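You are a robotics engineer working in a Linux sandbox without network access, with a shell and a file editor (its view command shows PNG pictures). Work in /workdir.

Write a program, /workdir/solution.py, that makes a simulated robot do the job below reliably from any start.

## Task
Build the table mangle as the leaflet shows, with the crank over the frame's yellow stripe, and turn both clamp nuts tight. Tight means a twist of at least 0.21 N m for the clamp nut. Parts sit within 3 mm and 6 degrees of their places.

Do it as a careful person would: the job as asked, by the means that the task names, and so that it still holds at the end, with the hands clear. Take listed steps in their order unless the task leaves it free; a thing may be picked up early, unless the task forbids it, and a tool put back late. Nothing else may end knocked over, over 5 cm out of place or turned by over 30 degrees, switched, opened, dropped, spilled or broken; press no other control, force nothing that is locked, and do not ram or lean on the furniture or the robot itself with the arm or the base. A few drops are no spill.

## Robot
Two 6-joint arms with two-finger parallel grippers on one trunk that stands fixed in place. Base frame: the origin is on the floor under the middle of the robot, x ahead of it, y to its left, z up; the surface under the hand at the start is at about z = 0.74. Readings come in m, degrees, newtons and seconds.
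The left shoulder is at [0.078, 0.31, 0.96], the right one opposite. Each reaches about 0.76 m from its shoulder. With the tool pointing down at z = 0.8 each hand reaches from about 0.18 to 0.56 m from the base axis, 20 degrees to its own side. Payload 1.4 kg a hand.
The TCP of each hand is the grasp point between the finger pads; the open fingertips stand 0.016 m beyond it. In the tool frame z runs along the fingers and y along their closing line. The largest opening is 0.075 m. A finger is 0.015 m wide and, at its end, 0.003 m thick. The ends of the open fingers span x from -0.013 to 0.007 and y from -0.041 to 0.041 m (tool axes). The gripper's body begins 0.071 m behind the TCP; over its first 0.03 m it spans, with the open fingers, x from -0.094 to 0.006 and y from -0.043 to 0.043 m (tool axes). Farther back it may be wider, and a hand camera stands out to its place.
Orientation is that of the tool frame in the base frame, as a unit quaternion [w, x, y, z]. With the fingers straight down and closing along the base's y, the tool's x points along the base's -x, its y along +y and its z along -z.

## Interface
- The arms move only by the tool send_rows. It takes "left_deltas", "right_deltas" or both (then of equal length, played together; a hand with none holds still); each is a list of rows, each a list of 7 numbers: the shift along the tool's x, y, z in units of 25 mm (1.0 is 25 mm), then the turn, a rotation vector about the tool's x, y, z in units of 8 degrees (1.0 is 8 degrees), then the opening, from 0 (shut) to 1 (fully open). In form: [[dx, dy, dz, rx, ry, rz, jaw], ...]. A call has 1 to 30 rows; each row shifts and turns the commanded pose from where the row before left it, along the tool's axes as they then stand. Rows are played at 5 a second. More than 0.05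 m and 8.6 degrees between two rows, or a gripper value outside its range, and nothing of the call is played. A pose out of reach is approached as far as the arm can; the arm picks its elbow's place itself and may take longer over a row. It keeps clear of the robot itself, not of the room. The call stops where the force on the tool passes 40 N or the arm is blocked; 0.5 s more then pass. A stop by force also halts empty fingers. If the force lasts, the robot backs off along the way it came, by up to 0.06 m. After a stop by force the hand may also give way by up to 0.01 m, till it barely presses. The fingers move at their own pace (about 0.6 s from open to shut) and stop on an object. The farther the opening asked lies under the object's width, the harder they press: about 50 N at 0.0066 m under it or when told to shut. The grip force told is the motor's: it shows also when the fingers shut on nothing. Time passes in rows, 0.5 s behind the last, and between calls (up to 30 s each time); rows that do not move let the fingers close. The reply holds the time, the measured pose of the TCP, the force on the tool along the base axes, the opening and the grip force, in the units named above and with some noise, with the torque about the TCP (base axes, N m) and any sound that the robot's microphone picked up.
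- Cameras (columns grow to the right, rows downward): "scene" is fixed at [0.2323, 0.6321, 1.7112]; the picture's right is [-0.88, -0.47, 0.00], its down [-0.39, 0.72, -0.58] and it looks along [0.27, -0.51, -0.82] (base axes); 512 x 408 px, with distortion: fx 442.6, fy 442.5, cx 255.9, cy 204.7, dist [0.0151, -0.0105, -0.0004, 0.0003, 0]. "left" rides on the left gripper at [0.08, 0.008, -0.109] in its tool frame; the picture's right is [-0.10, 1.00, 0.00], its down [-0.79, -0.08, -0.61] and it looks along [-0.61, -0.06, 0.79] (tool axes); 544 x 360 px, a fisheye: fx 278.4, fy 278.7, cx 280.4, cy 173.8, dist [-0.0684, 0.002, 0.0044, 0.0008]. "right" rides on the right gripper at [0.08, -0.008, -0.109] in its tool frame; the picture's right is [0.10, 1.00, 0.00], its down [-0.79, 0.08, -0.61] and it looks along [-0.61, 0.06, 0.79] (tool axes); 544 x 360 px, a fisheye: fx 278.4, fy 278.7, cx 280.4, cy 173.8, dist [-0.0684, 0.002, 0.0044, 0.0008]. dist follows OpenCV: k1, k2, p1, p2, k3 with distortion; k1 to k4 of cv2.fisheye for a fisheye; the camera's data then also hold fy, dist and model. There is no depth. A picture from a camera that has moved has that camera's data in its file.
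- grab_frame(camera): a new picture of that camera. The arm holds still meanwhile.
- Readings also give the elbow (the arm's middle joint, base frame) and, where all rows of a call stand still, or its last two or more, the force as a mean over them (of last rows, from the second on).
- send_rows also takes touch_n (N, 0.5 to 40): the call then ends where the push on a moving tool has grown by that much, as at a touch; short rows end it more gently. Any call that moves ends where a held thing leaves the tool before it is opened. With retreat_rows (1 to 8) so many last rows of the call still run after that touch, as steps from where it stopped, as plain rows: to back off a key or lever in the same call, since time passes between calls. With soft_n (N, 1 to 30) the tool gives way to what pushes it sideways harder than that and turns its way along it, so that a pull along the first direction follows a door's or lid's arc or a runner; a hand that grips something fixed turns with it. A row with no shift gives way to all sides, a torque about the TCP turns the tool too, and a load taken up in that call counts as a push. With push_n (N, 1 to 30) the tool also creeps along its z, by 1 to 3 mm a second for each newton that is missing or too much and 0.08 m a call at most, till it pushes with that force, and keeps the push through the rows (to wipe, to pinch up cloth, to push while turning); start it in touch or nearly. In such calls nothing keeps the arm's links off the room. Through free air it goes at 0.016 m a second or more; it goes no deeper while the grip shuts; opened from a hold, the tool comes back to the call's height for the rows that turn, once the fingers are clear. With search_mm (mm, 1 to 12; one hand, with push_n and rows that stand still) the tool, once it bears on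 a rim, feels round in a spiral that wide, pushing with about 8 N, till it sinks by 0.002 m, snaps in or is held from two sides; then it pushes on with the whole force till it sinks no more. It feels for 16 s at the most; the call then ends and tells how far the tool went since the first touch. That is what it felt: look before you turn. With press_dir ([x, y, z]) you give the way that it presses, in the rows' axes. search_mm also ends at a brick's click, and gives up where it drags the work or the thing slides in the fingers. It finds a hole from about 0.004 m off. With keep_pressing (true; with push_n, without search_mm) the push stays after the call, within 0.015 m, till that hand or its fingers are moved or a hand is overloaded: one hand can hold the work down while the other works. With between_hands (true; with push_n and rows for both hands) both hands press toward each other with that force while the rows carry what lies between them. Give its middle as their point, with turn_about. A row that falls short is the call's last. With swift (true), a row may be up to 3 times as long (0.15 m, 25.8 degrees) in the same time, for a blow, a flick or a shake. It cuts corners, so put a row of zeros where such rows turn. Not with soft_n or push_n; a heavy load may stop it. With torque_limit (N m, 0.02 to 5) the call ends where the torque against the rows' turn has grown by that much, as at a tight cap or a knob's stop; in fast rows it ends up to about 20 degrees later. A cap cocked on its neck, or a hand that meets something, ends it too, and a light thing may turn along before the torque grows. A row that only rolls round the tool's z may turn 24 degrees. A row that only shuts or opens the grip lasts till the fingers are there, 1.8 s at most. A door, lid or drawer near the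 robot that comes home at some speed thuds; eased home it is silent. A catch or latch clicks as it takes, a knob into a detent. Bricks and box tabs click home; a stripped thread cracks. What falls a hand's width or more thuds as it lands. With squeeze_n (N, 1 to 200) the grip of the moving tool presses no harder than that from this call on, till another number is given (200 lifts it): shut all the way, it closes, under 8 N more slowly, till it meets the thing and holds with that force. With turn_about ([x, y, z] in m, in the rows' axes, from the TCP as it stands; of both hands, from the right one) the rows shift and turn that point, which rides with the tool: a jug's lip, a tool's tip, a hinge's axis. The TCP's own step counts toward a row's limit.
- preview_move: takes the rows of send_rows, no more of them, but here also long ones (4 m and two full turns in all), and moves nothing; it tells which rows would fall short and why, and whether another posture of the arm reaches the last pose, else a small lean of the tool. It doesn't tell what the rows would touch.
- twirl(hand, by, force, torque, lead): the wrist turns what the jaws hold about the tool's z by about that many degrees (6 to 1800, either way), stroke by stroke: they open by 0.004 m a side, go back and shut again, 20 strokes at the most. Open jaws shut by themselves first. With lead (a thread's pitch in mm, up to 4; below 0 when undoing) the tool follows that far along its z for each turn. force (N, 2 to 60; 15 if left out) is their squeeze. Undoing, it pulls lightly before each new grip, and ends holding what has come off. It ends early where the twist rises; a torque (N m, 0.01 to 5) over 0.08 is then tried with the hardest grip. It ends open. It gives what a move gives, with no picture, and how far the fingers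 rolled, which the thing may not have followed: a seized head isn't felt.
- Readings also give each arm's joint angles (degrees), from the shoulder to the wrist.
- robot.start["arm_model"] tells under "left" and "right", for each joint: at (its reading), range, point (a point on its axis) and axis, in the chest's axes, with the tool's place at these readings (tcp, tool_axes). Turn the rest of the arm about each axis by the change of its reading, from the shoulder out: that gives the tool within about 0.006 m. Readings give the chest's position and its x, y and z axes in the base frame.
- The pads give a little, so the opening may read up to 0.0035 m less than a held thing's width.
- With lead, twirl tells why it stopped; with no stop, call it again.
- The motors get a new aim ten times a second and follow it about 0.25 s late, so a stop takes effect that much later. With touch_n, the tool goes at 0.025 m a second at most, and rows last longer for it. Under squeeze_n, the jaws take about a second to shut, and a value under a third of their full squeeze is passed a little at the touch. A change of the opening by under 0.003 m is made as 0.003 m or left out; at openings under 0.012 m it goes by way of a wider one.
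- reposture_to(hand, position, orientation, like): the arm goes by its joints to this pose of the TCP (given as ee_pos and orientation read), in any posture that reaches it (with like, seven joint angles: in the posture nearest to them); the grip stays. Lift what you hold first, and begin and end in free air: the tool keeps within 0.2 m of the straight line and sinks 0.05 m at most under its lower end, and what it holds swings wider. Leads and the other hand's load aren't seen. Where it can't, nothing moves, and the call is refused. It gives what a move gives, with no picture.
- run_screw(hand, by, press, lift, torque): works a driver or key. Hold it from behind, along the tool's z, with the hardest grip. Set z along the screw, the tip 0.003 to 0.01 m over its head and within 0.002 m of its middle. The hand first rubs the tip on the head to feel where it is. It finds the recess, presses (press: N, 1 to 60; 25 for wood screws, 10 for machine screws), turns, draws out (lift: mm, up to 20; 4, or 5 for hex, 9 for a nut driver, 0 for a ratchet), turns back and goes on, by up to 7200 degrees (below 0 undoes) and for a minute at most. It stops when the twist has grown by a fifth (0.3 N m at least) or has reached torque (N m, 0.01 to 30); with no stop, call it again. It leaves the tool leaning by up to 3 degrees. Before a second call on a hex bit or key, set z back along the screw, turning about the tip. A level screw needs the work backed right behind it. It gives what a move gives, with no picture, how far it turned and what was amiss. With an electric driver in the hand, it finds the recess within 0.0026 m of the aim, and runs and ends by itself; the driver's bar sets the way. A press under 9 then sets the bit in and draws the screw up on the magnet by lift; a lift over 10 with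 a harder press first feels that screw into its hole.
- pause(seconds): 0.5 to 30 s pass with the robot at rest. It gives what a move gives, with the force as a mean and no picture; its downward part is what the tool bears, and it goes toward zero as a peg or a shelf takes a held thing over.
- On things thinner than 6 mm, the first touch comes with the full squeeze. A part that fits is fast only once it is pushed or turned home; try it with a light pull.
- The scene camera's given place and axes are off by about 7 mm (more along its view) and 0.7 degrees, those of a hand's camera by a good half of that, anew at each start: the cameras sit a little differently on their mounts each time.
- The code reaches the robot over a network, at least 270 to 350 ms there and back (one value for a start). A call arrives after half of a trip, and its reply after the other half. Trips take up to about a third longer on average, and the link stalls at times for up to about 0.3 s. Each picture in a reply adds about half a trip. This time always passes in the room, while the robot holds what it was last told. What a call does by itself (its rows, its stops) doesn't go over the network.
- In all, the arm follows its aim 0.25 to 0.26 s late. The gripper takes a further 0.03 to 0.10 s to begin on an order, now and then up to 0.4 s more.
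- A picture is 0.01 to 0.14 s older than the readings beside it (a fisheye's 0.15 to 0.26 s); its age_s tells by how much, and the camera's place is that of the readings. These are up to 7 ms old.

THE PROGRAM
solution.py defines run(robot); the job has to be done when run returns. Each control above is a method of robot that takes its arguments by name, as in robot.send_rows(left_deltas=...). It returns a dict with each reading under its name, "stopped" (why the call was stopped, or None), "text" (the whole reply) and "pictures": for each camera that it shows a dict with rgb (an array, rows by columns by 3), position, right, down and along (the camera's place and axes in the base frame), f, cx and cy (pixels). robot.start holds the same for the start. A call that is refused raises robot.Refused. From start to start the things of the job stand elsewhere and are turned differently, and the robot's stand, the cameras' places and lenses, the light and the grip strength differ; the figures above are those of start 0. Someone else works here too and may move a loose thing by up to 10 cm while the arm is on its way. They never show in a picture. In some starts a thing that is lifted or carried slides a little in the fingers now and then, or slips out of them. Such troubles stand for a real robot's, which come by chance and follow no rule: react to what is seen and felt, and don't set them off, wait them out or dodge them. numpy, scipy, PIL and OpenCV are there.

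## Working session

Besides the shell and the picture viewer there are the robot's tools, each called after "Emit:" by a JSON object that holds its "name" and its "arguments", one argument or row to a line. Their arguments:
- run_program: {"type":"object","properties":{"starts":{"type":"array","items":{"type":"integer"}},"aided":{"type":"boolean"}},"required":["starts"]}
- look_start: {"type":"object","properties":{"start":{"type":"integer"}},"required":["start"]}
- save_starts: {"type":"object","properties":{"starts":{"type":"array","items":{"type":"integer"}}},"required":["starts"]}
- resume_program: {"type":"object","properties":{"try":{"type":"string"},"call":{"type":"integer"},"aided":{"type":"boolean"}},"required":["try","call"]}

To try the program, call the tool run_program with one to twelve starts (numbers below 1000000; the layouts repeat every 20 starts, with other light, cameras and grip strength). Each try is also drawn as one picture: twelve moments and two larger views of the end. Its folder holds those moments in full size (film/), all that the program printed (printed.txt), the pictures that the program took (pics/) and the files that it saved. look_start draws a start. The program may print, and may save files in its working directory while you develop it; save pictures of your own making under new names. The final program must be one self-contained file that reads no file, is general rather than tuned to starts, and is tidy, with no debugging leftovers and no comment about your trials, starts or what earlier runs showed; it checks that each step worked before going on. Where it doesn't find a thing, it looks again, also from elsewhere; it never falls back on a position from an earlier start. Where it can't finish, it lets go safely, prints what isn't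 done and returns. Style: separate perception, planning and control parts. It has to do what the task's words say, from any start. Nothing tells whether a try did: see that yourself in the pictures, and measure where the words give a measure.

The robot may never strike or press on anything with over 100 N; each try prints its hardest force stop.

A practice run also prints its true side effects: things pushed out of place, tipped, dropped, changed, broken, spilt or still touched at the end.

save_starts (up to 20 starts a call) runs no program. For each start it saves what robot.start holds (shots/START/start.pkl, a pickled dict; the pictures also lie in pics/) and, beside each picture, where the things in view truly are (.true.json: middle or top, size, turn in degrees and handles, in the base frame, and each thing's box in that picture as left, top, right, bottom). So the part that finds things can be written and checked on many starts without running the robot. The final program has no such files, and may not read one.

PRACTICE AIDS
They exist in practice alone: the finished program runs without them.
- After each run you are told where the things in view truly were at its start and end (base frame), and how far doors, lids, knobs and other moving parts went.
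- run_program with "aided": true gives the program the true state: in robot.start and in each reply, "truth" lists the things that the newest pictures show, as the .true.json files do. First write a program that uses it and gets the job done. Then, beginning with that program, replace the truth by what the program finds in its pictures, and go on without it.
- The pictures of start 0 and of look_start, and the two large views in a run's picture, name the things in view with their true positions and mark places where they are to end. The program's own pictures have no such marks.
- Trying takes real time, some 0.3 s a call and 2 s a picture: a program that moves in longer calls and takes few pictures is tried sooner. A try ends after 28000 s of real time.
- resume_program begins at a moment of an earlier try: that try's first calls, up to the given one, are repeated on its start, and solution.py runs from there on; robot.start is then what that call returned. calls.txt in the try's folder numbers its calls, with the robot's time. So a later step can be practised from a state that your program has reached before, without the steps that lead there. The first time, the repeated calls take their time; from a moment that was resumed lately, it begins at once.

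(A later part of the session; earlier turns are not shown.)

Emit:
{"name": "run_program", "arguments": {
  "starts": [90,95,72,73,74,76,77,78,79,81,83,88],
  "aided": true
}}

```text
start 90: the program ran to its end; ended at 1768 s after 596 calls; force stops 0; side effects: none; picture: runs/047_start90/film.png
truly, at the start (base frame, m): mangle frame middle [0.592, 0.01, 0.836], turned -80.0 degrees; crank roller middle [0.467, 0.227, 0.759], turned 0.0 degrees; pressure roller middle [0.434, 0.315, 0.766], turned 0.0 degrees; drip pan middle [0.509, 0.471, 0.75], turned -69.0 degrees; mangle top bar middle [0.556, -0.224, 0.768], turned 2.0 degrees; bearing block middle [0.344, 0.082, 0.753], turned -6.0 degrees; feed board middle [0.56, -0.42, 0.758], turned 11.0 degrees; rubber spring middle [0.389, -0.251, 0.748], turned -9.0 degrees; bearing block middle [0.426, -0.132, 0.753], turned 69.0 degrees; feed board middle [0.545, -0.346, 0.758], turned 11.0 degrees; rubber spring middle [0.359, -0.342, 0.748], turned 130.0 degrees; clamp nut middle [0.436, 0.04, 0.747], turned -133.0 degrees; clamp nut middle [0.354, -0.036, 0.747], turned 107.0 degrees; ribbed board middle [0.543, -0.336, 0.747], turned -79.0 degrees; roller rest middle [0.434, 0.28, 0.754], turned -90.0 degrees
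truly, at the end (base frame, m): mangle frame middle [0.437, 0.015, 0.836], turned -90.0 degrees; crank roller middle [0.42, -0.017, 0.81], turned -90.0 degrees; pressure roller middle [0.438, 0.015, 0.86], turned -90.0 degrees; drip pan middle [0.437, 0.015, 0.762], turned -90.0 degrees; mangle top bar middle [0.437, 0.015, 0.922], turned 90.0 degrees; bearing block middle [0.438, 0.125, 0.885], turned 90.0 degrees; feed board middle [0.493, 0.015, 0.826], turned 90.0 degrees; rubber spring middle [0.437, 0.125, 0.898], turned 52.0 degrees; bearing block middle [0.438, -0.096, 0.885], turned 90.0 degrees; feed board middle [0.381, 0.014, 0.826], turned 90.0 degrees; rubber spring middle [0.438, -0.096, 0.898], turned 144.0 degrees; clamp nut middle [0.415, 0.125, 0.923], turned -145.0 degrees; clamp nut middle [0.46, -0.095, 0.923], turned 78.0 degrees; roller rest middle [0.434, 0.28, 0.754], turned -90.0 degrees; ribbed board middle [0.543, -0.336, 0.747], turned -79.0 degrees
None
[596 1768s] NOTE fitted 12 tight 2
[596 1768s] end, cpu 85

start 95: the program ran to its end; ended at 2357 s after 800 calls; force stops 0; side effects: none; picture: runs/047_start95/film.png
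truly, at the start (base frame, m): mangle frame middle [0.51, 0.115, 0.836], turned -175.0 degrees; crank roller middle [0.482, 0.358, 0.759], turned 2.0 degrees; pressure roller middle [0.447, 0.446, 0.766], turned 2.0 degrees; drip pan middle [0.473, 0.574, 0.75], turned 22.0 degrees; mangle top bar middle [0.591, -0.146, 0.768], turned 161.0 degrees; bearing block middle [0.309, 0.21, 0.753], turned 139.0 degrees; feed board middle [0.479, -0.262, 0.758], turned -22.0 degrees; rubber spring middle [0.28, 0.096, 0.748], turned -1.0 degrees; bearing block middle [0.35, -0.067, 0.753], turned 27.0 degrees; feed board middle [0.507, -0.193, 0.758], turned -22.0 degrees; rubber spring middle [0.574, 0.257, 0.748], turned 52.0 degrees; clamp nut middle [0.333, 0.102, 0.747], turned -170.0 degrees; clamp nut middle [0.318, 0.008, 0.747], turned -138.0 degrees; ribbed board middle [0.511, -0.184, 0.747], turned -112.0 degrees; roller rest middle [0.448, 0.411, 0.754], turned -88.0 degrees
truly, at the end (base frame, m): mangle frame middle [0.424, 0.111, 0.836], turned 99.0 degrees; crank roller middle [0.436, 0.145, 0.81], turned 99.0 degrees; pressure roller middle [0.424, 0.111, 0.86], turned -81.0 degrees; drip pan middle [0.424, 0.11, 0.762], turned -81.0 degrees; mangle top bar middle [0.425, 0.11, 0.922], turned -81.0 degrees; bearing block middle [0.406, 0.219, 0.885], turned 99.0 degrees; feed board middle [0.48, 0.12, 0.826], turned 99.0 degrees; bearing block middle [0.442, 0.001, 0.885], turned -81.0 degrees; feed board middle [0.369, 0.101, 0.826], turned 99.0 degrees; rubber spring middle [0.406, 0.22, 0.898], turned 89.0 degrees; clamp nut middle [0.464, 0.006, 0.923], turned 167.0 degrees; clamp nut middle [0.385, 0.216, 0.923], turned -135.0 degrees; roller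 rest middle [0.448, 0.409, 0.754], turned -89.0 degrees; ribbed board middle [0.511, -0.184, 0.747], turned -112.0 degrees
[65 204s] STOPPED stopped in row 24 (right hand): the arm was blocked; the commanded pose is now the measure
[117 367s] STOPPED stopped in row 14 (left hand): the arm was blocked; the commanded pose is now the measured
[164 508s] SETBACK something lies where a crank roller was to be set down
[252 779s] SETBACK a crank roller doesn't go in
[318 972s] SETBACK a bearing block isn't where it was
[677 2035s] STOPPED stopped in row 19 (left hand): the held thing left the tool; the commanded pose is now the
[677 2035s] SETBACK the left arm was stopped: stopped in row 19 (left hand): the held thing left the tool; the
None
[800 2356s] NOTE fitted 12 tight 2
[800 2356s] end, cpu 119

start 72: the program ran to its end; ended at 1762 s after 584 calls; force stops 0; side effects: none; picture: runs/047_start72/film.png
truly, at the start (base frame, m): mangle frame middle [0.501, -0.086, 0.836], turned -94.0 degrees; crank roller middle [0.469, 0.122, 0.759], turned 0.0 degrees; pressure roller middle [0.436, 0.211, 0.766], turned 0.0 degrees; drip pan middle [0.394, 0.391, 0.75], turned 69.0 degrees; mangle top bar middle [0.523, -0.39, 0.768], turned -15.0 degrees; bearing block middle [0.277, -0.126, 0.753], turned 63.0 degrees; feed board middle [0.481, -0.544, 0.758], turned -15.0 degrees; rubber spring middle [0.37, -0.259, 0.748], turned -156.0 degrees; bearing block middle [0.375, -0.14, 0.753], turned -24.0 degrees; feed board middle [0.5, -0.472, 0.758], turned -15.0 degrees; rubber spring middle [0.334, -0.008, 0.748], turned -96.0 degrees; clamp nut middle [0.575, -0.288, 0.747], turned -72.0 degrees; clamp nut middle [0.371, -0.062, 0.747],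 turned -168.0 degrees; roller rest middle [0.436, 0.176, 0.754], turned -90.0 degrees; ribbed board middle [0.503, -0.462, 0.747], turned -105.0 degrees
truly, at the end (base frame, m): mangle frame middle [0.435, -0.055, 0.836], turned -92.0 degrees; crank roller middle [0.417, -0.086, 0.81], turned -92.0 degrees; pressure roller middle [0.436, -0.054, 0.86], turned -92.0 degrees; drip pan middle [0.436, -0.054, 0.762], turned -92.0 degrees; mangle top bar middle [0.435, -0.054, 0.922], turned 89.0 degrees; bearing block middle [0.439, 0.056, 0.885], turned -92.0 degrees; feed board middle [0.492, -0.056, 0.826], turned 88.0 degrees; rubber spring middle [0.432, -0.165, 0.898], turned -152.0 degrees; bearing block middle [0.433, -0.165, 0.885], turned -92.0 degrees; feed board middle [0.379, -0.053, 0.826], turned 88.0 degrees; rubber spring middle [0.438, 0.056, 0.898], turned -52.0 degrees; clamp nut middle [0.454, -0.165, 0.923], turned -71.0 degrees; clamp nut middle [0.416, 0.056, 0.923], turned -161.0 degrees; ribbed board middle [0.503, -0.462, 0.747], turned -105.0 degrees; roller rest middle [0.436, 0.176, 0.754], turned -90.0 degrees
[28 88s] SETBACK a bearing block has moved
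None
[584 1762s] NOTE fitted 12 tight 2
[584 1762s] end, cpu 98

start 73: the program ran to its end; ended at 1914 s after 666 calls; force stops 0; side effects: none; picture: runs/047_start73/film.png
truly, at the start (base frame, m): mangle frame middle [0.558, 0.07, 0.836], turned -89.0 degrees; crank roller middle [0.48, 0.282, 0.759], turned 2.0 degrees; pressure roller middle [0.444, 0.369, 0.766], turned 2.0 degrees; drip pan middle [0.49, 0.579, 0.75], turned 167.0 degrees; mangle top bar middle [0.615, -0.232, 0.768], turned 4.0 degrees; bearing block middle [0.344, -0.022, 0.753], turned -163.0 degrees; feed board middle [0.544, -0.387, 0.758], turned -1.0 degrees; rubber spring middle [0.445, -0.125, 0.748], turned -148.0 degrees; bearing block middle [0.52, 0.446, 0.753], turned 150.0 degrees; feed board middle [0.546, -0.312, 0.758], turned -1.0 degrees; rubber spring middle [0.519, -0.124, 0.748], turned -144.0 degrees; clamp nut middle [0.43, 0.184, 0.747], turned 54.0 degrees; clamp nut middle [0.439, 0.007, 0.747], turned 109.0 degrees; roller rest middle [0.446, 0.334, 0.754], turned -88.0 degrees; ribbed board middle [0.547, -0.302, 0.747], turned -91.0 degrees
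truly, at the end (base frame, m): mangle frame middle [0.425, 0.03, 0.836], turned -90.0 degrees; crank roller middle [0.408, -0.002, 0.81], turned -90.0 degrees; pressure roller middle [0.426, 0.031, 0.86], turned -90.0 degrees; drip pan middle [0.425, 0.031, 0.762], turned 90.0 degrees; mangle top bar middle [0.425, 0.031, 0.922], turned 90.0 degrees; bearing block middle [0.426, -0.08, 0.885], turned 90.0 degrees; feed board middle [0.482, 0.031, 0.826], turned 90.0 degrees; rubber spring middle [0.426, -0.079, 0.898], turned -178.0 degrees; bearing block middle [0.425, 0.141, 0.885], turned 90.0 degrees; feed board middle [0.368, 0.03, 0.826], turned 90.0 degrees; clamp nut middle [0.403, 0.14, 0.923], turned 33.0 degrees; clamp nut middle [0.448, -0.08, 0.923], turned 83.0 degrees; roller rest middle [0.446, 0.335, 0.754], turned -88.0 degrees; ribbed board middle [0.547, -0.302, 0.747], turned -91.0 degrees
[158 441s] SETBACK a drip pan isn't where it was
None
[666 1914s] NOTE fitted 12 tight 2
[666 1914s] end, cpu 108

start 74: the program ran to its end; ended at 48 s after 27 calls; force stops 0; side effects: none; picture: runs/047_start74/film.png
truly, at the start (base frame, m): mangle frame middle [0.549, -0.046, 0.836], turned -88.0 degrees; crank roller middle [0.426, 0.171, 0.759], turned 1.0 degrees; pressure roller middle [0.392, 0.258, 0.766], turned 1.0 degrees; drip pan middle [0.426, 0.4, 0.75], turned -19.0 degrees; mangle top bar middle [0.442, -0.293, 0.768], turned 15.0 degrees; bearing block middle [0.307, 0.066, 0.753], turned -72.0 degrees; feed board middle [0.483, -0.448, 0.758], turned 15.0 degrees; rubber spring middle [0.363, -0.091, 0.748], turned -49.0 degrees; bearing block middle [0.375, 0.03, 0.753], turned -3.0 degrees; feed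 board middle [0.464, -0.375, 0.758], turned 15.0 degrees; rubber spring middle [0.396, -0.169, 0.748], turned 159.0 degrees; clamp nut middle [0.311, -0.075, 0.747], turned -30.0 degrees; clamp nut middle [0.421, -0.055, 0.747], turned -46.0 degrees; ribbed board middle [0.461, -0.366, 0.747], turned -75.0 degrees; roller rest middle [0.393, 0.223, 0.754], turned -89.0 degrees
truly, at the end (base frame, m): mangle frame middle [0.549, -0.046, 0.836], turned -88.0 degrees; crank roller middle [0.426, 0.171, 0.759], turned 1.0 degrees; pressure roller middle [0.392, 0.258, 0.766], turned 1.0 degrees; drip pan middle [0.426, 0.4, 0.75], turned -19.0 degrees; mangle top bar middle [0.442, -0.293, 0.768], turned 15.0 degrees; bearing block middle [0.307, 0.066, 0.753], turned -72.0 degrees; feed board middle [0.483, -0.448, 0.758], turned 15.0 degrees; rubber spring middle [0.363, -0.091, 0.748], turned -49.0 degrees; bearing block middle [0.375, 0.03, 0.753], turned -3.0 degrees; feed board middle [0.464, -0.375, 0.758], turned 15.0 degrees; rubber spring middle [0.396, -0.169, 0.748], turned 159.0 degrees; clamp nut middle [0.311, -0.075, 0.747], turned -30.0 degrees; clamp nut middle [0.421, -0.055, 0.747], turned -46.0 degrees; ribbed board middle [0.461, -0.366, 0.747], turned -75.0 degrees; roller rest middle [0.393, 0.223, 0.754], turned -89.0 degrees
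[12 25s] SETBACK the left arm was stopped: out of reach
[15 29s] SETBACK the left arm was stopped: out of reach
[18 32s] SETBACK the left arm was stopped: out of reach
[19 34s] SETBACK the left arm was stopped: out of reach
[20 35s] SETBACK the left arm was stopped: out of reach
[25 43s] SETBACK the left arm was stopped: out of reach
[26 44s] SETBACK the left arm was stopped: out of reach
the left arm was stopped: out of reach
[27 48s] NOTE fitted 0 tight 0
[27 48s] end, cpu 1

start 76: the program ran to its end; ended at 2041 s after 667 calls; force stops 0; side effects: none; picture: runs/047_start76/film.png
truly, at the start (base frame, m): mangle frame middle [0.545, -0.04, 0.836], turned -90.0 degrees; crank roller middle [0.536, 0.17, 0.759], turned -1.0 degrees; pressure roller middle [0.505, 0.259, 0.766], turned -1.0 degrees; drip pan middle [0.559, 0.421, 0.75], turned -9.0 degrees; mangle top bar middle [0.464, -0.246, 0.768], turned 170.0 degrees; bearing block middle [0.333, -0.119, 0.753], turned -62.0 degrees; feed board middle [0.46, -0.439, 0.758], turned 10.0 degrees; rubber spring middle [0.345, 0.15, 0.748], turned -145.0 degrees; bearing block middle [0.377, -0.028, 0.753], turned -160.0 degrees; feed board middle [0.447, -0.366, 0.758], turned 10.0 degrees; rubber spring middle [0.428, -0.14, 0.748], turned 30.0 degrees; clamp nut middle [0.388, 0.088, 0.747], turned 22.0 degrees; clamp nut middle [0.438, -0.555, 0.747], turned -87.0 degrees; ribbed board middle [0.445, -0.356, 0.747], turned -80.0 degrees; roller rest middle [0.505, 0.224, 0.754], turned -91.0 degrees
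truly, at the end (base frame, m): mangle frame middle [0.434, -0.006, 0.836], turned -91.0 degrees; crank roller middle [0.414, -0.038, 0.815], turned -91.0 degrees; pressure roller middle [0.433, -0.005, 0.86], turned -91.0 degrees; drip pan middle [0.434, -0.006, 0.762], turned -91.0 degrees; mangle top bar middle [0.434, -0.006, 0.922], turned -91.0 degrees; bearing block middle [0.436, 0.105, 0.885], turned -91.0 degrees; feed board middle [0.49, -0.008, 0.826], turned 89.0 degrees; bearing block middle [0.431, -0.116, 0.885], turned -91.0 degrees; feed board middle [0.377, -0.005, 0.826], turned 89.0 degrees; rubber spring middle [0.431, -0.117, 0.898], turned 42.0 degrees; clamp nut middle [0.414, 0.105, 0.923], turned 4.0 degrees; clamp nut middle [0.454, -0.116, 0.923], turned -41.0 degrees; ribbed board middle [0.445, -0.356, 0.747], turned -80.0 degrees; roller rest middle [0.505, 0.224, 0.754], turned -91.0 degrees
[371 1097s] SETBACK a feed board has shifted in the fingers
[391 1162s] SETBACK a feed board has shifted in the fingers
[650 2002s] STOPPED stopped in row 16 (right hand): the held thing left the tool; the commanded pose is now th
[650 2002s] SETBACK the right arm was stopped: stopped in row 16 (right hand): the held thing left the tool; t
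None
[667 2041s] NOTE fitted 12 tight 2
[667 2041s] end, cpu 112

start 77: the program ran to its end; ended at 1905 s after 657 calls; force stops 0; side effects: none; picture: runs/047_start77/film.png
truly, at the start (base frame, m): mangle frame middle [0.627, -0.067, 0.836], turned -92.0 degrees; crank roller middle [0.583, 0.209, 0.759], turned 8.0 degrees; pressure roller middle [0.539, 0.292, 0.766], turned 8.0 degrees; drip pan middle [0.562, 0.468, 0.75], turned 57.0 degrees; mangle top bar middle [0.591, -0.302, 0.768], turned 157.0 degrees; bearing block middle [0.466, -0.162, 0.753], turned 150.0 degrees; feed board middle [0.55, -0.475, 0.758], turned -23.0 degrees; rubber spring middle [0.412, -0.295, 0.748], turned 113.0 degrees; bearing block middle [0.509, 0.108, 0.753], turned 70.0 degrees; feed board middle [0.579, -0.406, 0.758], turned -23.0 degrees; rubber spring middle [0.446, 0.071, 0.748], turned 151.0 degrees; clamp nut middle [0.453, -0.093, 0.747], turned -39.0 degrees; clamp nut middle [0.444, -0.022, 0.747], turned 62.0 degrees; roller rest middle [0.544, 0.258, 0.754], turned -82.0 degrees
truly, at the end (base frame, m): mangle frame middle [0.441, -0.007, 0.836], turned -92.0 degrees; crank roller middle [0.421, -0.038, 0.815], turned -93.0 degrees; pressure roller middle [0.442, -0.006, 0.86], turned -92.0 degrees; drip pan middle [0.441, -0.006, 0.762], turned -92.0 degrees; mangle top bar middle [0.442, -0.006, 0.922], turned -93.0 degrees; bearing block middle [0.437, -0.116, 0.885], turned 88.0 degrees; feed board middle [0.498, -0.01, 0.826], turned 88.0 degrees; rubber spring middle [0.437, -0.116, 0.898], turned 110.0 degrees; bearing block middle [0.447, 0.104, 0.885], turned 88.0 degrees; feed board middle [0.385, -0.004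, 0.826], turned 88.0 degrees; rubber spring middle [0.446, 0.103, 0.898], turned 176.0 degrees; clamp nut middle [0.459, -0.118, 0.923], turned -38.0 degrees; clamp nut middle [0.424, 0.104, 0.923], turned 65.0 degrees; ribbed board middle [0.583, -0.397, 0.747], turned -113.0 degrees; roller rest middle [0.544, 0.257, 0.754], turned -82.0 degrees
[26 51s] NOTE drip 1.12/0.50 9,0 BAD ribbe 0.92/0.89 11,-0 BAD
[80 230s] SETBACK a bearing block isn't where it was
[180 535s] SETBACK something lies where a crank roller was to be set down
None
[657 1905s] NOTE fitted 12 tight 2
[657 1905s] end, cpu 127

start 78: the program ran to its end; ended at 1502 s after 526 calls; force stops 0; side effects: none; picture: runs/047_start78/film.png
truly, at the start (base frame, m): mangle frame middle [0.63, -0.041, 0.836], turned -72.0 degrees; crank roller middle [0.621, 0.178, 0.759], turned 0.0 degrees; pressure roller middle [0.588, 0.267, 0.766], turned 0.0 degrees; drip pan middle [0.56, 0.437, 0.75], turned -3.0 degrees; mangle top bar middle [0.604, -0.301, 0.767], turned -169.0 degrees; bearing block middle [0.44, 0.02, 0.753], turned 74.0 degrees; feed board middle [0.544, -0.469, 0.758], turned 10.0 degrees; rubber spring middle [0.478, -0.144, 0.748], turned -130.0 degrees; bearing block middle [0.482, -0.066, 0.753], turned 177.0 degrees; feed board middle [0.531, -0.395, 0.758], turned 10.0 degrees; rubber spring middle [0.562, -0.222, 0.748], turned -94.0 degrees; clamp nut middle [0.432, 0.132, 0.747], turned 27.0 degrees; clamp nut middle [0.411, -0.209, 0.747], turned 81.0 degrees; ribbed board middle [0.529, -0.385, 0.747], turned -80.0 degrees; roller rest middle [0.588, 0.232, 0.754], turned -90.0 degrees
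truly, at the end (base frame, m): mangle frame middle [0.477, -0.007, 0.836], turned -91.0 degrees; crank roller middle [0.459, -0.039, 0.81], turned -91.0 degrees; pressure roller middle [0.477, -0.006, 0.86], turned -91.0 degrees; drip pan middle [0.477, -0.006, 0.762], turned -91.0 degrees; mangle top bar middle [0.604, -0.301, 0.767], turned -169.0 degrees; bearing block middle [0.475, -0.117, 0.885], turned 89.0 degrees; feed board middle [0.599, -0.065, 0.744], turned 81.0 degrees; rubber spring middle [0.478, 0.104, 0.898], turned -111.0 degrees; bearing block middle [0.479, 0.104, 0.885], turned -91.0 degrees; feed board middle [0.42, -0.006, 0.826], turned 89.0 degrees; rubber spring middle [0.474, -0.116, 0.898], turned -117.0 degrees; clamp nut middle [0.426, 0.2, 0.747], turned 43.0 degrees; clamp nut middle [0.424, -0.228, 0.747], turned 10.0 degrees; ribbed board middle [0.529, -0.385, 0.747], turned -80.0 degrees
[89 254s] SETBACK the fingers didn't get round a bearing block
[305 880s] STOPPED stopped in row 5 (right hand): the held thing left the tool; the commanded pose is now the
[305 880s] SETBACK the right arm was stopped: stopped in row 5 (right hand): the held thing left the tool; th
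[383 1096s] STOPPED stopped in row 23 (right hand): the held thing left the tool; the commanded pose is now th
[383 1096s] SETBACK the right arm was stopped: stopped in row 23 (right hand): the held thing left the tool; t
[409 1151s] SETBACK no way to bring a feed board
[433 1219s] NOTE feed 0.87/0.87,0.73 5,-5 BAD
[433 1219s] SETBACK no way to bring a feed board
[459 1293s] SETBACK no way to bring a feed board
[481 1357s] SETBACK no way to bring a feed board
[503 1421s] SETBACK no way to bring a feed board
[525 1482s] SETBACK no way to bring a feed board
no way to bring a feed board
[526 1502s] NOTE fitted 8 tight 0
[526 1502s] end, cpu 216

start 79: the program ran to its end; ended at 1805 s after 600 calls; force stops 0; side effects: none; picture: runs/047_start79/film.png
truly, at the start (base frame, m): mangle frame middle [0.567, -0.079, 0.836], turned -92.0 degrees; crank roller middle [0.526, 0.13, 0.759], turned 2.0 degrees; pressure roller middle [0.49, 0.217, 0.766], turned 2.0 degrees; drip pan middle [0.452, 0.364, 0.75], turned -143.0 degrees; mangle top bar middle [0.477, -0.365, 0.768], turned 23.0 degrees; bearing block middle [0.359, -0.218, 0.753], turned -44.0 degrees; feed board middle [0.54, -0.512, 0.758], turned 23.0 degrees; rubber spring middle [0.682, -0.175, 0.748], turned -116.0 degrees; bearing block middle [0.328, 0.075, 0.753], turned -40.0 degrees; feed board middle [0.51, -0.443, 0.758], turned 23.0 degrees; rubber spring middle [0.437, -0.1, 0.748], turned -23.0 degrees; clamp nut middle [0.357, -0.055, 0.747], turned 33.0 degrees; clamp nut middle [0.419, -0.038, 0.747], turned 44.0 degrees; roller rest middle [0.491, 0.182, 0.754], turned -88.0 degrees; ribbed board middle [0.506, -0.434, 0.747], turned -67.0 degrees
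truly, at the end (base frame, m): mangle frame middle [0.433, -0.043, 0.836], turned -90.0 degrees; crank roller middle [0.416, -0.074, 0.81], turned -90.0 degrees; pressure roller middle [0.433, -0.042, 0.86], turned -90.0 degrees; drip pan middle [0.433, -0.042, 0.762], turned 90.0 degrees; mangle top bar middle [0.432, -0.043, 0.922], turned 90.0 degrees; bearing block middle [0.434, -0.153, 0.885], turned -90.0 degrees; feed board middle [0.49, -0.043, 0.826], turned 90.0 degrees; rubber spring middle [0.433, -0.154, 0.898], turned 166.0 degrees; bearing block middle [0.433, 0.068, 0.885], turned 90.0 degrees; feed board middle [0.376, -0.043, 0.826], turned 90.0 degrees; clamp nut middle [0.455, -0.153, 0.923], turned -4.0 degrees; clamp nut middle [0.411, 0.067, 0.923], turned 41.0 degrees; ribbed board middle [0.506, -0.434, 0.747], turned -67.0 degrees; roller rest middle [0.491, 0.182, 0.754], turned -88.0 degrees
[109 320s] STOPPED stopped in row 24 (left hand): the arm was blocked; the commanded pose is now the measured
None
[600 1805s] NOTE fitted 12 tight 2
[600 1805s] end, cpu 92

start 81: the program ran to its end; ended at 1867 s after 620 calls; force stops 0; side effects: none; picture: runs/047_start81/film.png
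truly, at the start (base frame, m): mangle frame middle [0.637, 0.041, 0.836], turned -75.0 degrees; crank roller middle [0.568, 0.268, 0.759], turned 3.0 degrees; pressure roller middle [0.531, 0.355, 0.766], turned 3.0 degrees; drip pan middle [0.643, 0.475, 0.75], turned 170.0 degrees; mangle top bar middle [0.483, -0.225, 0.768], turned 24.0 degrees; bearing block middle [0.484, 0.035, 0.753], turned 69.0 degrees; feed board middle [0.547, -0.372, 0.758], turned 24.0 degrees; rubber spring middle [0.491, 0.114, 0.748], turned 0.0 degrees; bearing block middle [0.42, -0.079, 0.753], turned 124.0 degrees; feed board middle [0.517, -0.303, 0.758], turned 24.0 degrees; rubber spring middle [0.384, -0.011, 0.748], turned -128.0 degrees; clamp nut middle [0.441, 0.094, 0.747], turned -164.0 degrees; clamp nut middle [0.432, 0.148, 0.747], turned -84.0 degrees; ribbed board middle [0.513, -0.294, 0.747], turned -66.0 degrees; roller rest middle [0.533, 0.32, 0.754], turned -87.0 degrees
truly, at the end (base frame, m): mangle frame middle [0.441, 0.032, 0.836], turned -89.0 degrees; crank roller middle [0.424, 0.0, 0.81], turned -89.0 degrees; pressure roller middle [0.442, 0.032, 0.86], turned -89.0 degrees; drip pan middle [0.442, 0.032, 0.762], turned 91.0 degrees; mangle top bar middle [0.441, 0.032, 0.922], turned 91.0 degrees; bearing block middle [0.441, 0.142, 0.885], turned 91.0 degrees; feed board middle [0.498, 0.032, 0.826], turned 91.0 degrees; rubber spring middle [0.443, -0.078, 0.898], turned -27.0 degrees; bearing block middle [0.443, -0.078, 0.885], turned 91.0 degrees; feed board middle [0.385, 0.03, 0.826], turned 91.0 degrees; clamp nut middle [0.464, -0.078, 0.923], turned 158.0 degrees; clamp nut middle [0.418, 0.141, 0.923], turned -105.0 degrees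; ribbed board middle [0.513, -0.294, 0.747], turned -66.0 degrees; roller rest middle [0.533, 0.319, 0.754], turned -87.0 degrees
[26 53s] NOTE beari 0.64/0.64?? lie3 351,1,-164° BAD
None
[620 1867s] NOTE fitted 12 tight 2
[620 1867s] end, cpu 107

start 83: the program ran to its end; ended at 1785 s after 607 calls; force stops 0; side effects: none; picture: runs/047_start83/film.png
truly, at the start (base frame, m): mangle frame middle [0.59, 0.053, 0.836], turned -95.0 degrees; crank roller middle [0.557, 0.258, 0.759], turned 2.0 degrees; pressure roller middle [0.661, 0.553, 0.76], turned 158.0 degrees; drip pan middle [0.621, 0.432, 0.75], turned -176.0 degrees; mangle top bar middle [0.561, -0.22, 0.767], turned 19.0 degrees; bearing block middle [0.398, 0.164, 0.753], turned 170.0 degrees; feed board middle [0.519, -0.397, 0.758], turned 13.0 degrees; rubber spring middle [0.672, -0.119, 0.748], turned 46.0 degrees; bearing block middle [0.381, 0.0, 0.753], turned -79.0 degrees; feed board middle [0.501, -0.324, 0.758], turned 13.0 degrees; rubber spring middle [0.449, -0.021, 0.748], turned -18.0 degrees; clamp nut middle [0.455, -0.102, 0.747], turned -3.0 degrees; clamp nut middle [0.454, 0.172, 0.747], turned 29.0 degrees; ribbed board middle [0.499, -0.314, 0.747], turned -77.0 degrees; roller rest middle [0.523, 0.311, 0.754], turned -88.0 degrees
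truly, at the end (base frame, m): mangle frame middle [0.437, 0.018, 0.836], turned -89.0 degrees; crank roller middle [0.42, -0.014, 0.81], turned -89.0 degrees; pressure roller middle [0.437, 0.019, 0.86], turned 91.0 degrees; drip pan middle [0.437, 0.019, 0.762], turned 91.0 degrees; mangle top bar middle [0.438, 0.019, 0.922], turned 91.0 degrees; bearing block middle [0.439, -0.091, 0.885], turned -89.0 degrees; feed board middle [0.493, 0.019, 0.826], turned 91.0 degrees; rubber spring middle [0.438, -0.091, 0.898], turned 47.0 degrees; bearing block middle [0.436, 0.129, 0.885], turned -89.0 degrees; feed board middle [0.38, 0.017, 0.826], turned 91.0 degrees; clamp nut middle [0.46, -0.091, 0.923], turned -15.0 degrees; clamp nut middle [0.413, 0.128, 0.923], turned 9.0 degrees; ribbed board middle [0.499, -0.314, 0.747], turned -77.0 degrees; roller rest middle [0.523, 0.311, 0.754], turned -88.0 degrees
None
[607 1785s] NOTE fitted 12 tight 2
[607 1785s] end, cpu 87

start 88: the program ran to its end; ended at 1724 s after 591 calls; force stops 0; side effects: none; picture: runs/047_start88/film.png
truly, at the start (base frame, m): mangle frame middle [0.483, 0.002, 0.836], turned 115.0 degrees; crank roller middle [0.458, 0.224, 0.759], turned 1.0 degrees; pressure roller middle [0.424, 0.312, 0.766], turned 1.0 degrees; drip pan middle [0.535, 0.436, 0.75], turned 170.0 degrees; mangle top bar middle [0.488, -0.232, 0.768], turned 169.0 degrees; bearing block middle [0.244, 0.152, 0.753], turned 108.0 degrees; feed board middle [0.384, -0.394, 0.758], turned -16.0 degrees; rubber spring middle [0.251, -0.195, 0.748], turned -61.0 degrees; bearing block middle [0.293, 0.083, 0.753], turned -65.0 degrees; feed board middle [0.405, -0.322, 0.758], turned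 -16.0 degrees; rubber spring middle [0.324, -0.031, 0.748], turned 103.0 degrees; clamp nut middle [0.23, -0.305, 0.747], turned -11.0 degrees; clamp nut middle [0.318, -0.081, 0.747], turned 156.0 degrees; ribbed board middle [0.408, -0.312, 0.747], turned -106.0 degrees; roller rest middle [0.425, 0.277, 0.754], turned -89.0 degrees
truly, at the end (base frame, m): mangle frame middle [0.423, 0.004, 0.836], turned 91.0 degrees; crank roller middle [0.437, 0.038, 0.806], turned 91.0 degrees; pressure roller middle [0.424, 0.004, 0.86], turned -89.0 degrees; drip pan middle [0.423, 0.004, 0.762], turned 92.0 degrees; mangle top bar middle [0.423, 0.004, 0.922], turned -89.0 degrees; bearing block middle [0.421, 0.114, 0.885], turned 91.0 degrees; feed board middle [0.48, 0.006, 0.826], turned 91.0 degrees; rubber spring middle [0.426, -0.107, 0.898], turned -120.0 degrees; bearing block middle [0.427, -0.107, 0.885], turned -89.0 degrees; feed board middle [0.367, 0.003, 0.826], turned 91.0 degrees; clamp nut middle [0.448, -0.105, 0.923], turned 31.0 degrees; clamp nut middle [0.399, 0.114, 0.923], turned 150.0 degrees; ribbed board middle [0.408, -0.312, 0.747], turned -106.0 degrees; roller rest middle [0.425, 0.277, 0.754], turned -89.0 degrees
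[200 603s] SETBACK a bearing block has moved
None
[591 1724s] NOTE fitted 12 tight 2
[591 1724s] end, cpu 85
```

```bash
cd /workdir; cat runs/047_start74/dev.txt | cut -c1-420 | head -14; cat src/i_control.py
```

```text
[0 0s] survey
[12 25s] TEXT left hand out of reach, approached as far as the arm can: row 9 (row 9: joint 4 at its end (1 is at the shoulder); short by 0.005 m and 4.0 degrees)
[12 25s] SETBACK the left arm was stopped: out of reach
[12 25s] survey
[15 29s] TEXT left hand out of reach, approached as far as the arm can: row 1 (row 1: joint 4 at its end (1 is at the shoulder); short by 0.01 m and 1.0 degrees)
[15 29s] SETBACK the left arm was stopped: out of reach
[15 29s] survey
[18 32s] TEXT left hand out of reach, approached as far as the arm can: row 4 (row 4: joint 4 at its end (1 is at the shoulder); short by 0.012 m and 2.0 degrees)
[18 32s] SETBACK the left arm was stopped: out of reach
[18 32s] survey
[19 34s] TEXT left hand out of reach, approached as far as the arm can: row 3 (row 3: joint 4 at its end (1 is at the shoulder); short by 0.018 m and 3.0 degrees)
[19 34s] SETBACK the left arm was stopped: out of reach
[19 34s] survey
[20 35s] TEXT left hand out of reach, approached as far as the arm can: row 3 (row 3: joint 4 at its end (1 is at the shoulder); short by 0.017 m and 3.0 degrees)
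# ======================================================================================
# Control: soft joints with friction, driven through rows
# ======================================================================================

STIFFNESS = np.array([75, 75, 75, 9.5, 9.5, 9.5])
DEAD_BAND = np.array([0.35, 0.55, 0.55, 0.4, 0.4, 0.4])
DITHER = DEAD_BAND * [1, 1, -1, 1, -1, 1]
FULL_OPENING = 0.075


class Setback(Exception):
    """Something didn't go as planned; the step is tried again from what is known now."""


class Arm(Rig):
    """An arm with the joint angles that it was last ordered to, and what it holds."""

    def __init__(self, belief, side, reading):
        super().__init__(belief, side, reading)
        self.order, self.jaw = self.joints.q.copy(), self.opening
        self.held = self.hold = None

    def order_for(self, q, force=(0, 0, 0), bearing=1.0):
        """The order under which the arm stands at q, bears its load and exerts the force."""
        H = forward(self.side, q)
        torque = joint_twists(self.side, q, H[:3, 3])[:3].T @ force
        if self.held:
            middle = (H @ self.held.T)[:3, 3]
            torque += joint_twists(self.side, q, middle)[2] * self.held.kind.weight * bearing
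        return q + np.degrees(torque / STIFFNESS)

    def holds(self):
        return abs(self.opening - self.held.kind.width) < 6 * MM

    def aim(self, H):
        q = self.joints_for(H)
        if joint_room(q) < 0.5:
            raise Setback("a pose is out of reach")
        return q

    def line(self, H, step, start=None):
        """Joint angles along the straight line to a pose."""
        start = self.hand.pose() if start is None else start
        distance, angle = gap(start, H)
        shares = np.linspace(0, 1, int((distance + 4 * MM * angle) / step) + 2)[1:]
        return [self.aim(blend(start, H, share)) for share in shares]

    def rows(self, orders):
        poses = [forward(self.side, q) for q in (self.order, *orders)]
        steps = [inv(a) @ b for a, b in zip(poses, poses[1:])]
        return [[*map(float, np.r_[T[:3, 3] / 0.025, np.degrees(rotvec(T[:3, :3])) / 8,
                                   np.clip(self.jaw / FULL_OPENING, 0, 1)])] for T in steps]

    def off_trunk(self, orders):
        return [q for q in orders if off_trunk(self, q, self.opening, 0.01) > 2 * MM] or orders


def in_steps(orders):
    """The arms' orders, with more between those that are too far apart for one row."""
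    fine = {arm: [] for arm in orders}
    for goals in zip(*orders.values()):
        steps = [(arm, (fine[arm] or [arm.order])[-1], goal) for arm, goal in zip(orders, goals)]
        size = max(np.divide(gap(forward(arm.side, a), forward(arm.side, b)), (0.044, 7.8)).max() for arm, a, b in steps)
        for arm, a, b in steps:
            fine[arm] += list(np.linspace(a, b, int(size) + 2)[1:])
    return fine


def paced(side, path):
    """Joint angles, one for each row, that start and end a path gently."""
    fine = np.vstack([np.linspace(a, b, 12, endpoint=False) for a, b in zip(path, path[1:])] + [path[-1]])
    poses = [forward(side, q) for q in fine]
    rows = np.cumsum([0] + [max(*np.divide(gap(a, b), (0.03, 5.5)), 1e-6) for a, b in zip(poses, poses[1:])])
    time = np.linspace(0, 1, int(rows[-1]) + 3)[1:]
    along = rows[-1] * (time - 0.35 * np.sin(2 * np.pi * time) / (2 * np.pi))
    return list(np.array([np.interp(along, rows, angles) for angles in fine.T]).T)


def dithered(orders, size=1.5):
    """A fine tremble keeps the joints from sticking."""
    return [q + DITHER * a * (-1) ** n for n, (q, a) in enumerate(zip(orders, np.ones(len(orders)) * size))]


def fading(q, rows=14, size=2.6):
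    return dithered([q] * rows, np.linspace(size, 0.8, rows)) + [q]


class Drive:
    """Sends orders to the arms and keeps their readings."""

    def __init__(self, robot, arms):
        self.robot, self.arms, self.reply = robot, arms, robot.start

    def play(self, orders, **options):
        """Plays lists of orders of equal length, one for each moving arm. Returns why it stopped."""
        orders = in_steps({arm: arm.off_trunk(qs) if len(orders) == 1 else qs for arm, qs in orders.items()})
        for first in range(0, len(next(iter(orders.values()))), 30):
            batch = {arm: qs[first:first + 30] for arm, qs in orders.items()}
            rows = {arm.side + "_deltas": arm.rows(qs) for arm, qs in batch.items()}
            try:
                self.reply = self.robot.send_rows(**rows, **options)
            except self.robot.Refused as refusal:
                raise Setback(f"a move was refused: {refusal}") from refusal
            for arm in self.arms:
                arm.read(self.reply)
            stopped = self.reply["stopped"] or ("out of reach" in self.reply["text"] and "out of reach")
            for arm, qs in batch.items():
                arm.order = arm.joints.q.copy() if stopped else qs[-1]
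            if stopped:
                return stopped
        return None

    def bear(self, arm, orders):
        """Plays orders that nothing should stop."""
        stopped = self.play({arm: orders})
        if stopped:
            raise Setback(f"the {arm.side} arm was stopped: {stopped}")

    def move(self, arm, qs, settle=False):
        """Moves through free air. Where the arm comes to rest also shows what its order truly is."""
        orders = [arm.order_for(q) for q in qs]
        self.bear(arm, orders + (fading(orders[-1]) if settle else []))
        lead = arm.order - arm.order_for(arm.joints.q)
        arm.order = arm.order - (0.75 * lead if settle else lead - np.clip(lead, -1.5 * DEAD_BAND, 1.5 * DEAD_BAND))

    def follow(self, arm, path, settle=False):
        """Goes along a path, and steadies the arm before a narrow end of it."""
        qs = dithered(path.out, 1.0) + paced(arm.side, path.across)
        if path.spare < 0.012:
            self.move(arm, qs, settle=True)
            qs = []
        self.move(arm, qs + dithered(path.into, 1.0), settle)

    def align(self, arm, H, points, tolerance):
        """Brings the tool to H, till these points of it lie within the tolerance of their places.

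        Returns whether it had to move."""
        def miss():
            return np.linalg.norm((apply(arm.hand.pose(), points) - apply(H, points)) * [1, 1, 0.4], axis=1).max()

        for moves in range(2):
            if miss() < tolerance * (1 + 0.15 * moves):
                return moves > 0
            self.move(arm, arm.line(H, 0.008), settle=True)
        if miss() > 7 * MM:
            raise Setback(f"something holds the {arm.side} hand up")
        return True

    def twist(self, arm):
        """The torque with which the hand turns clockwise, seen from above."""
        return self.reply[arm.side + "_wrist_torque"][2]

    def set_jaws(self, openings, **options):
        for arm, opening in openings.items():
            arm.jaw = opening
        self.play({arm: [arm.order] * 3 for arm in openings}, **options)

    def relax(self, *arms):
        """Takes the strain off arms that grip something which stands by itself."""
        self.play({arm: list(np.linspace(arm.order, arm.order_for(arm.joints.q, bearing=0), 6)[1:]) for arm in arms})
```

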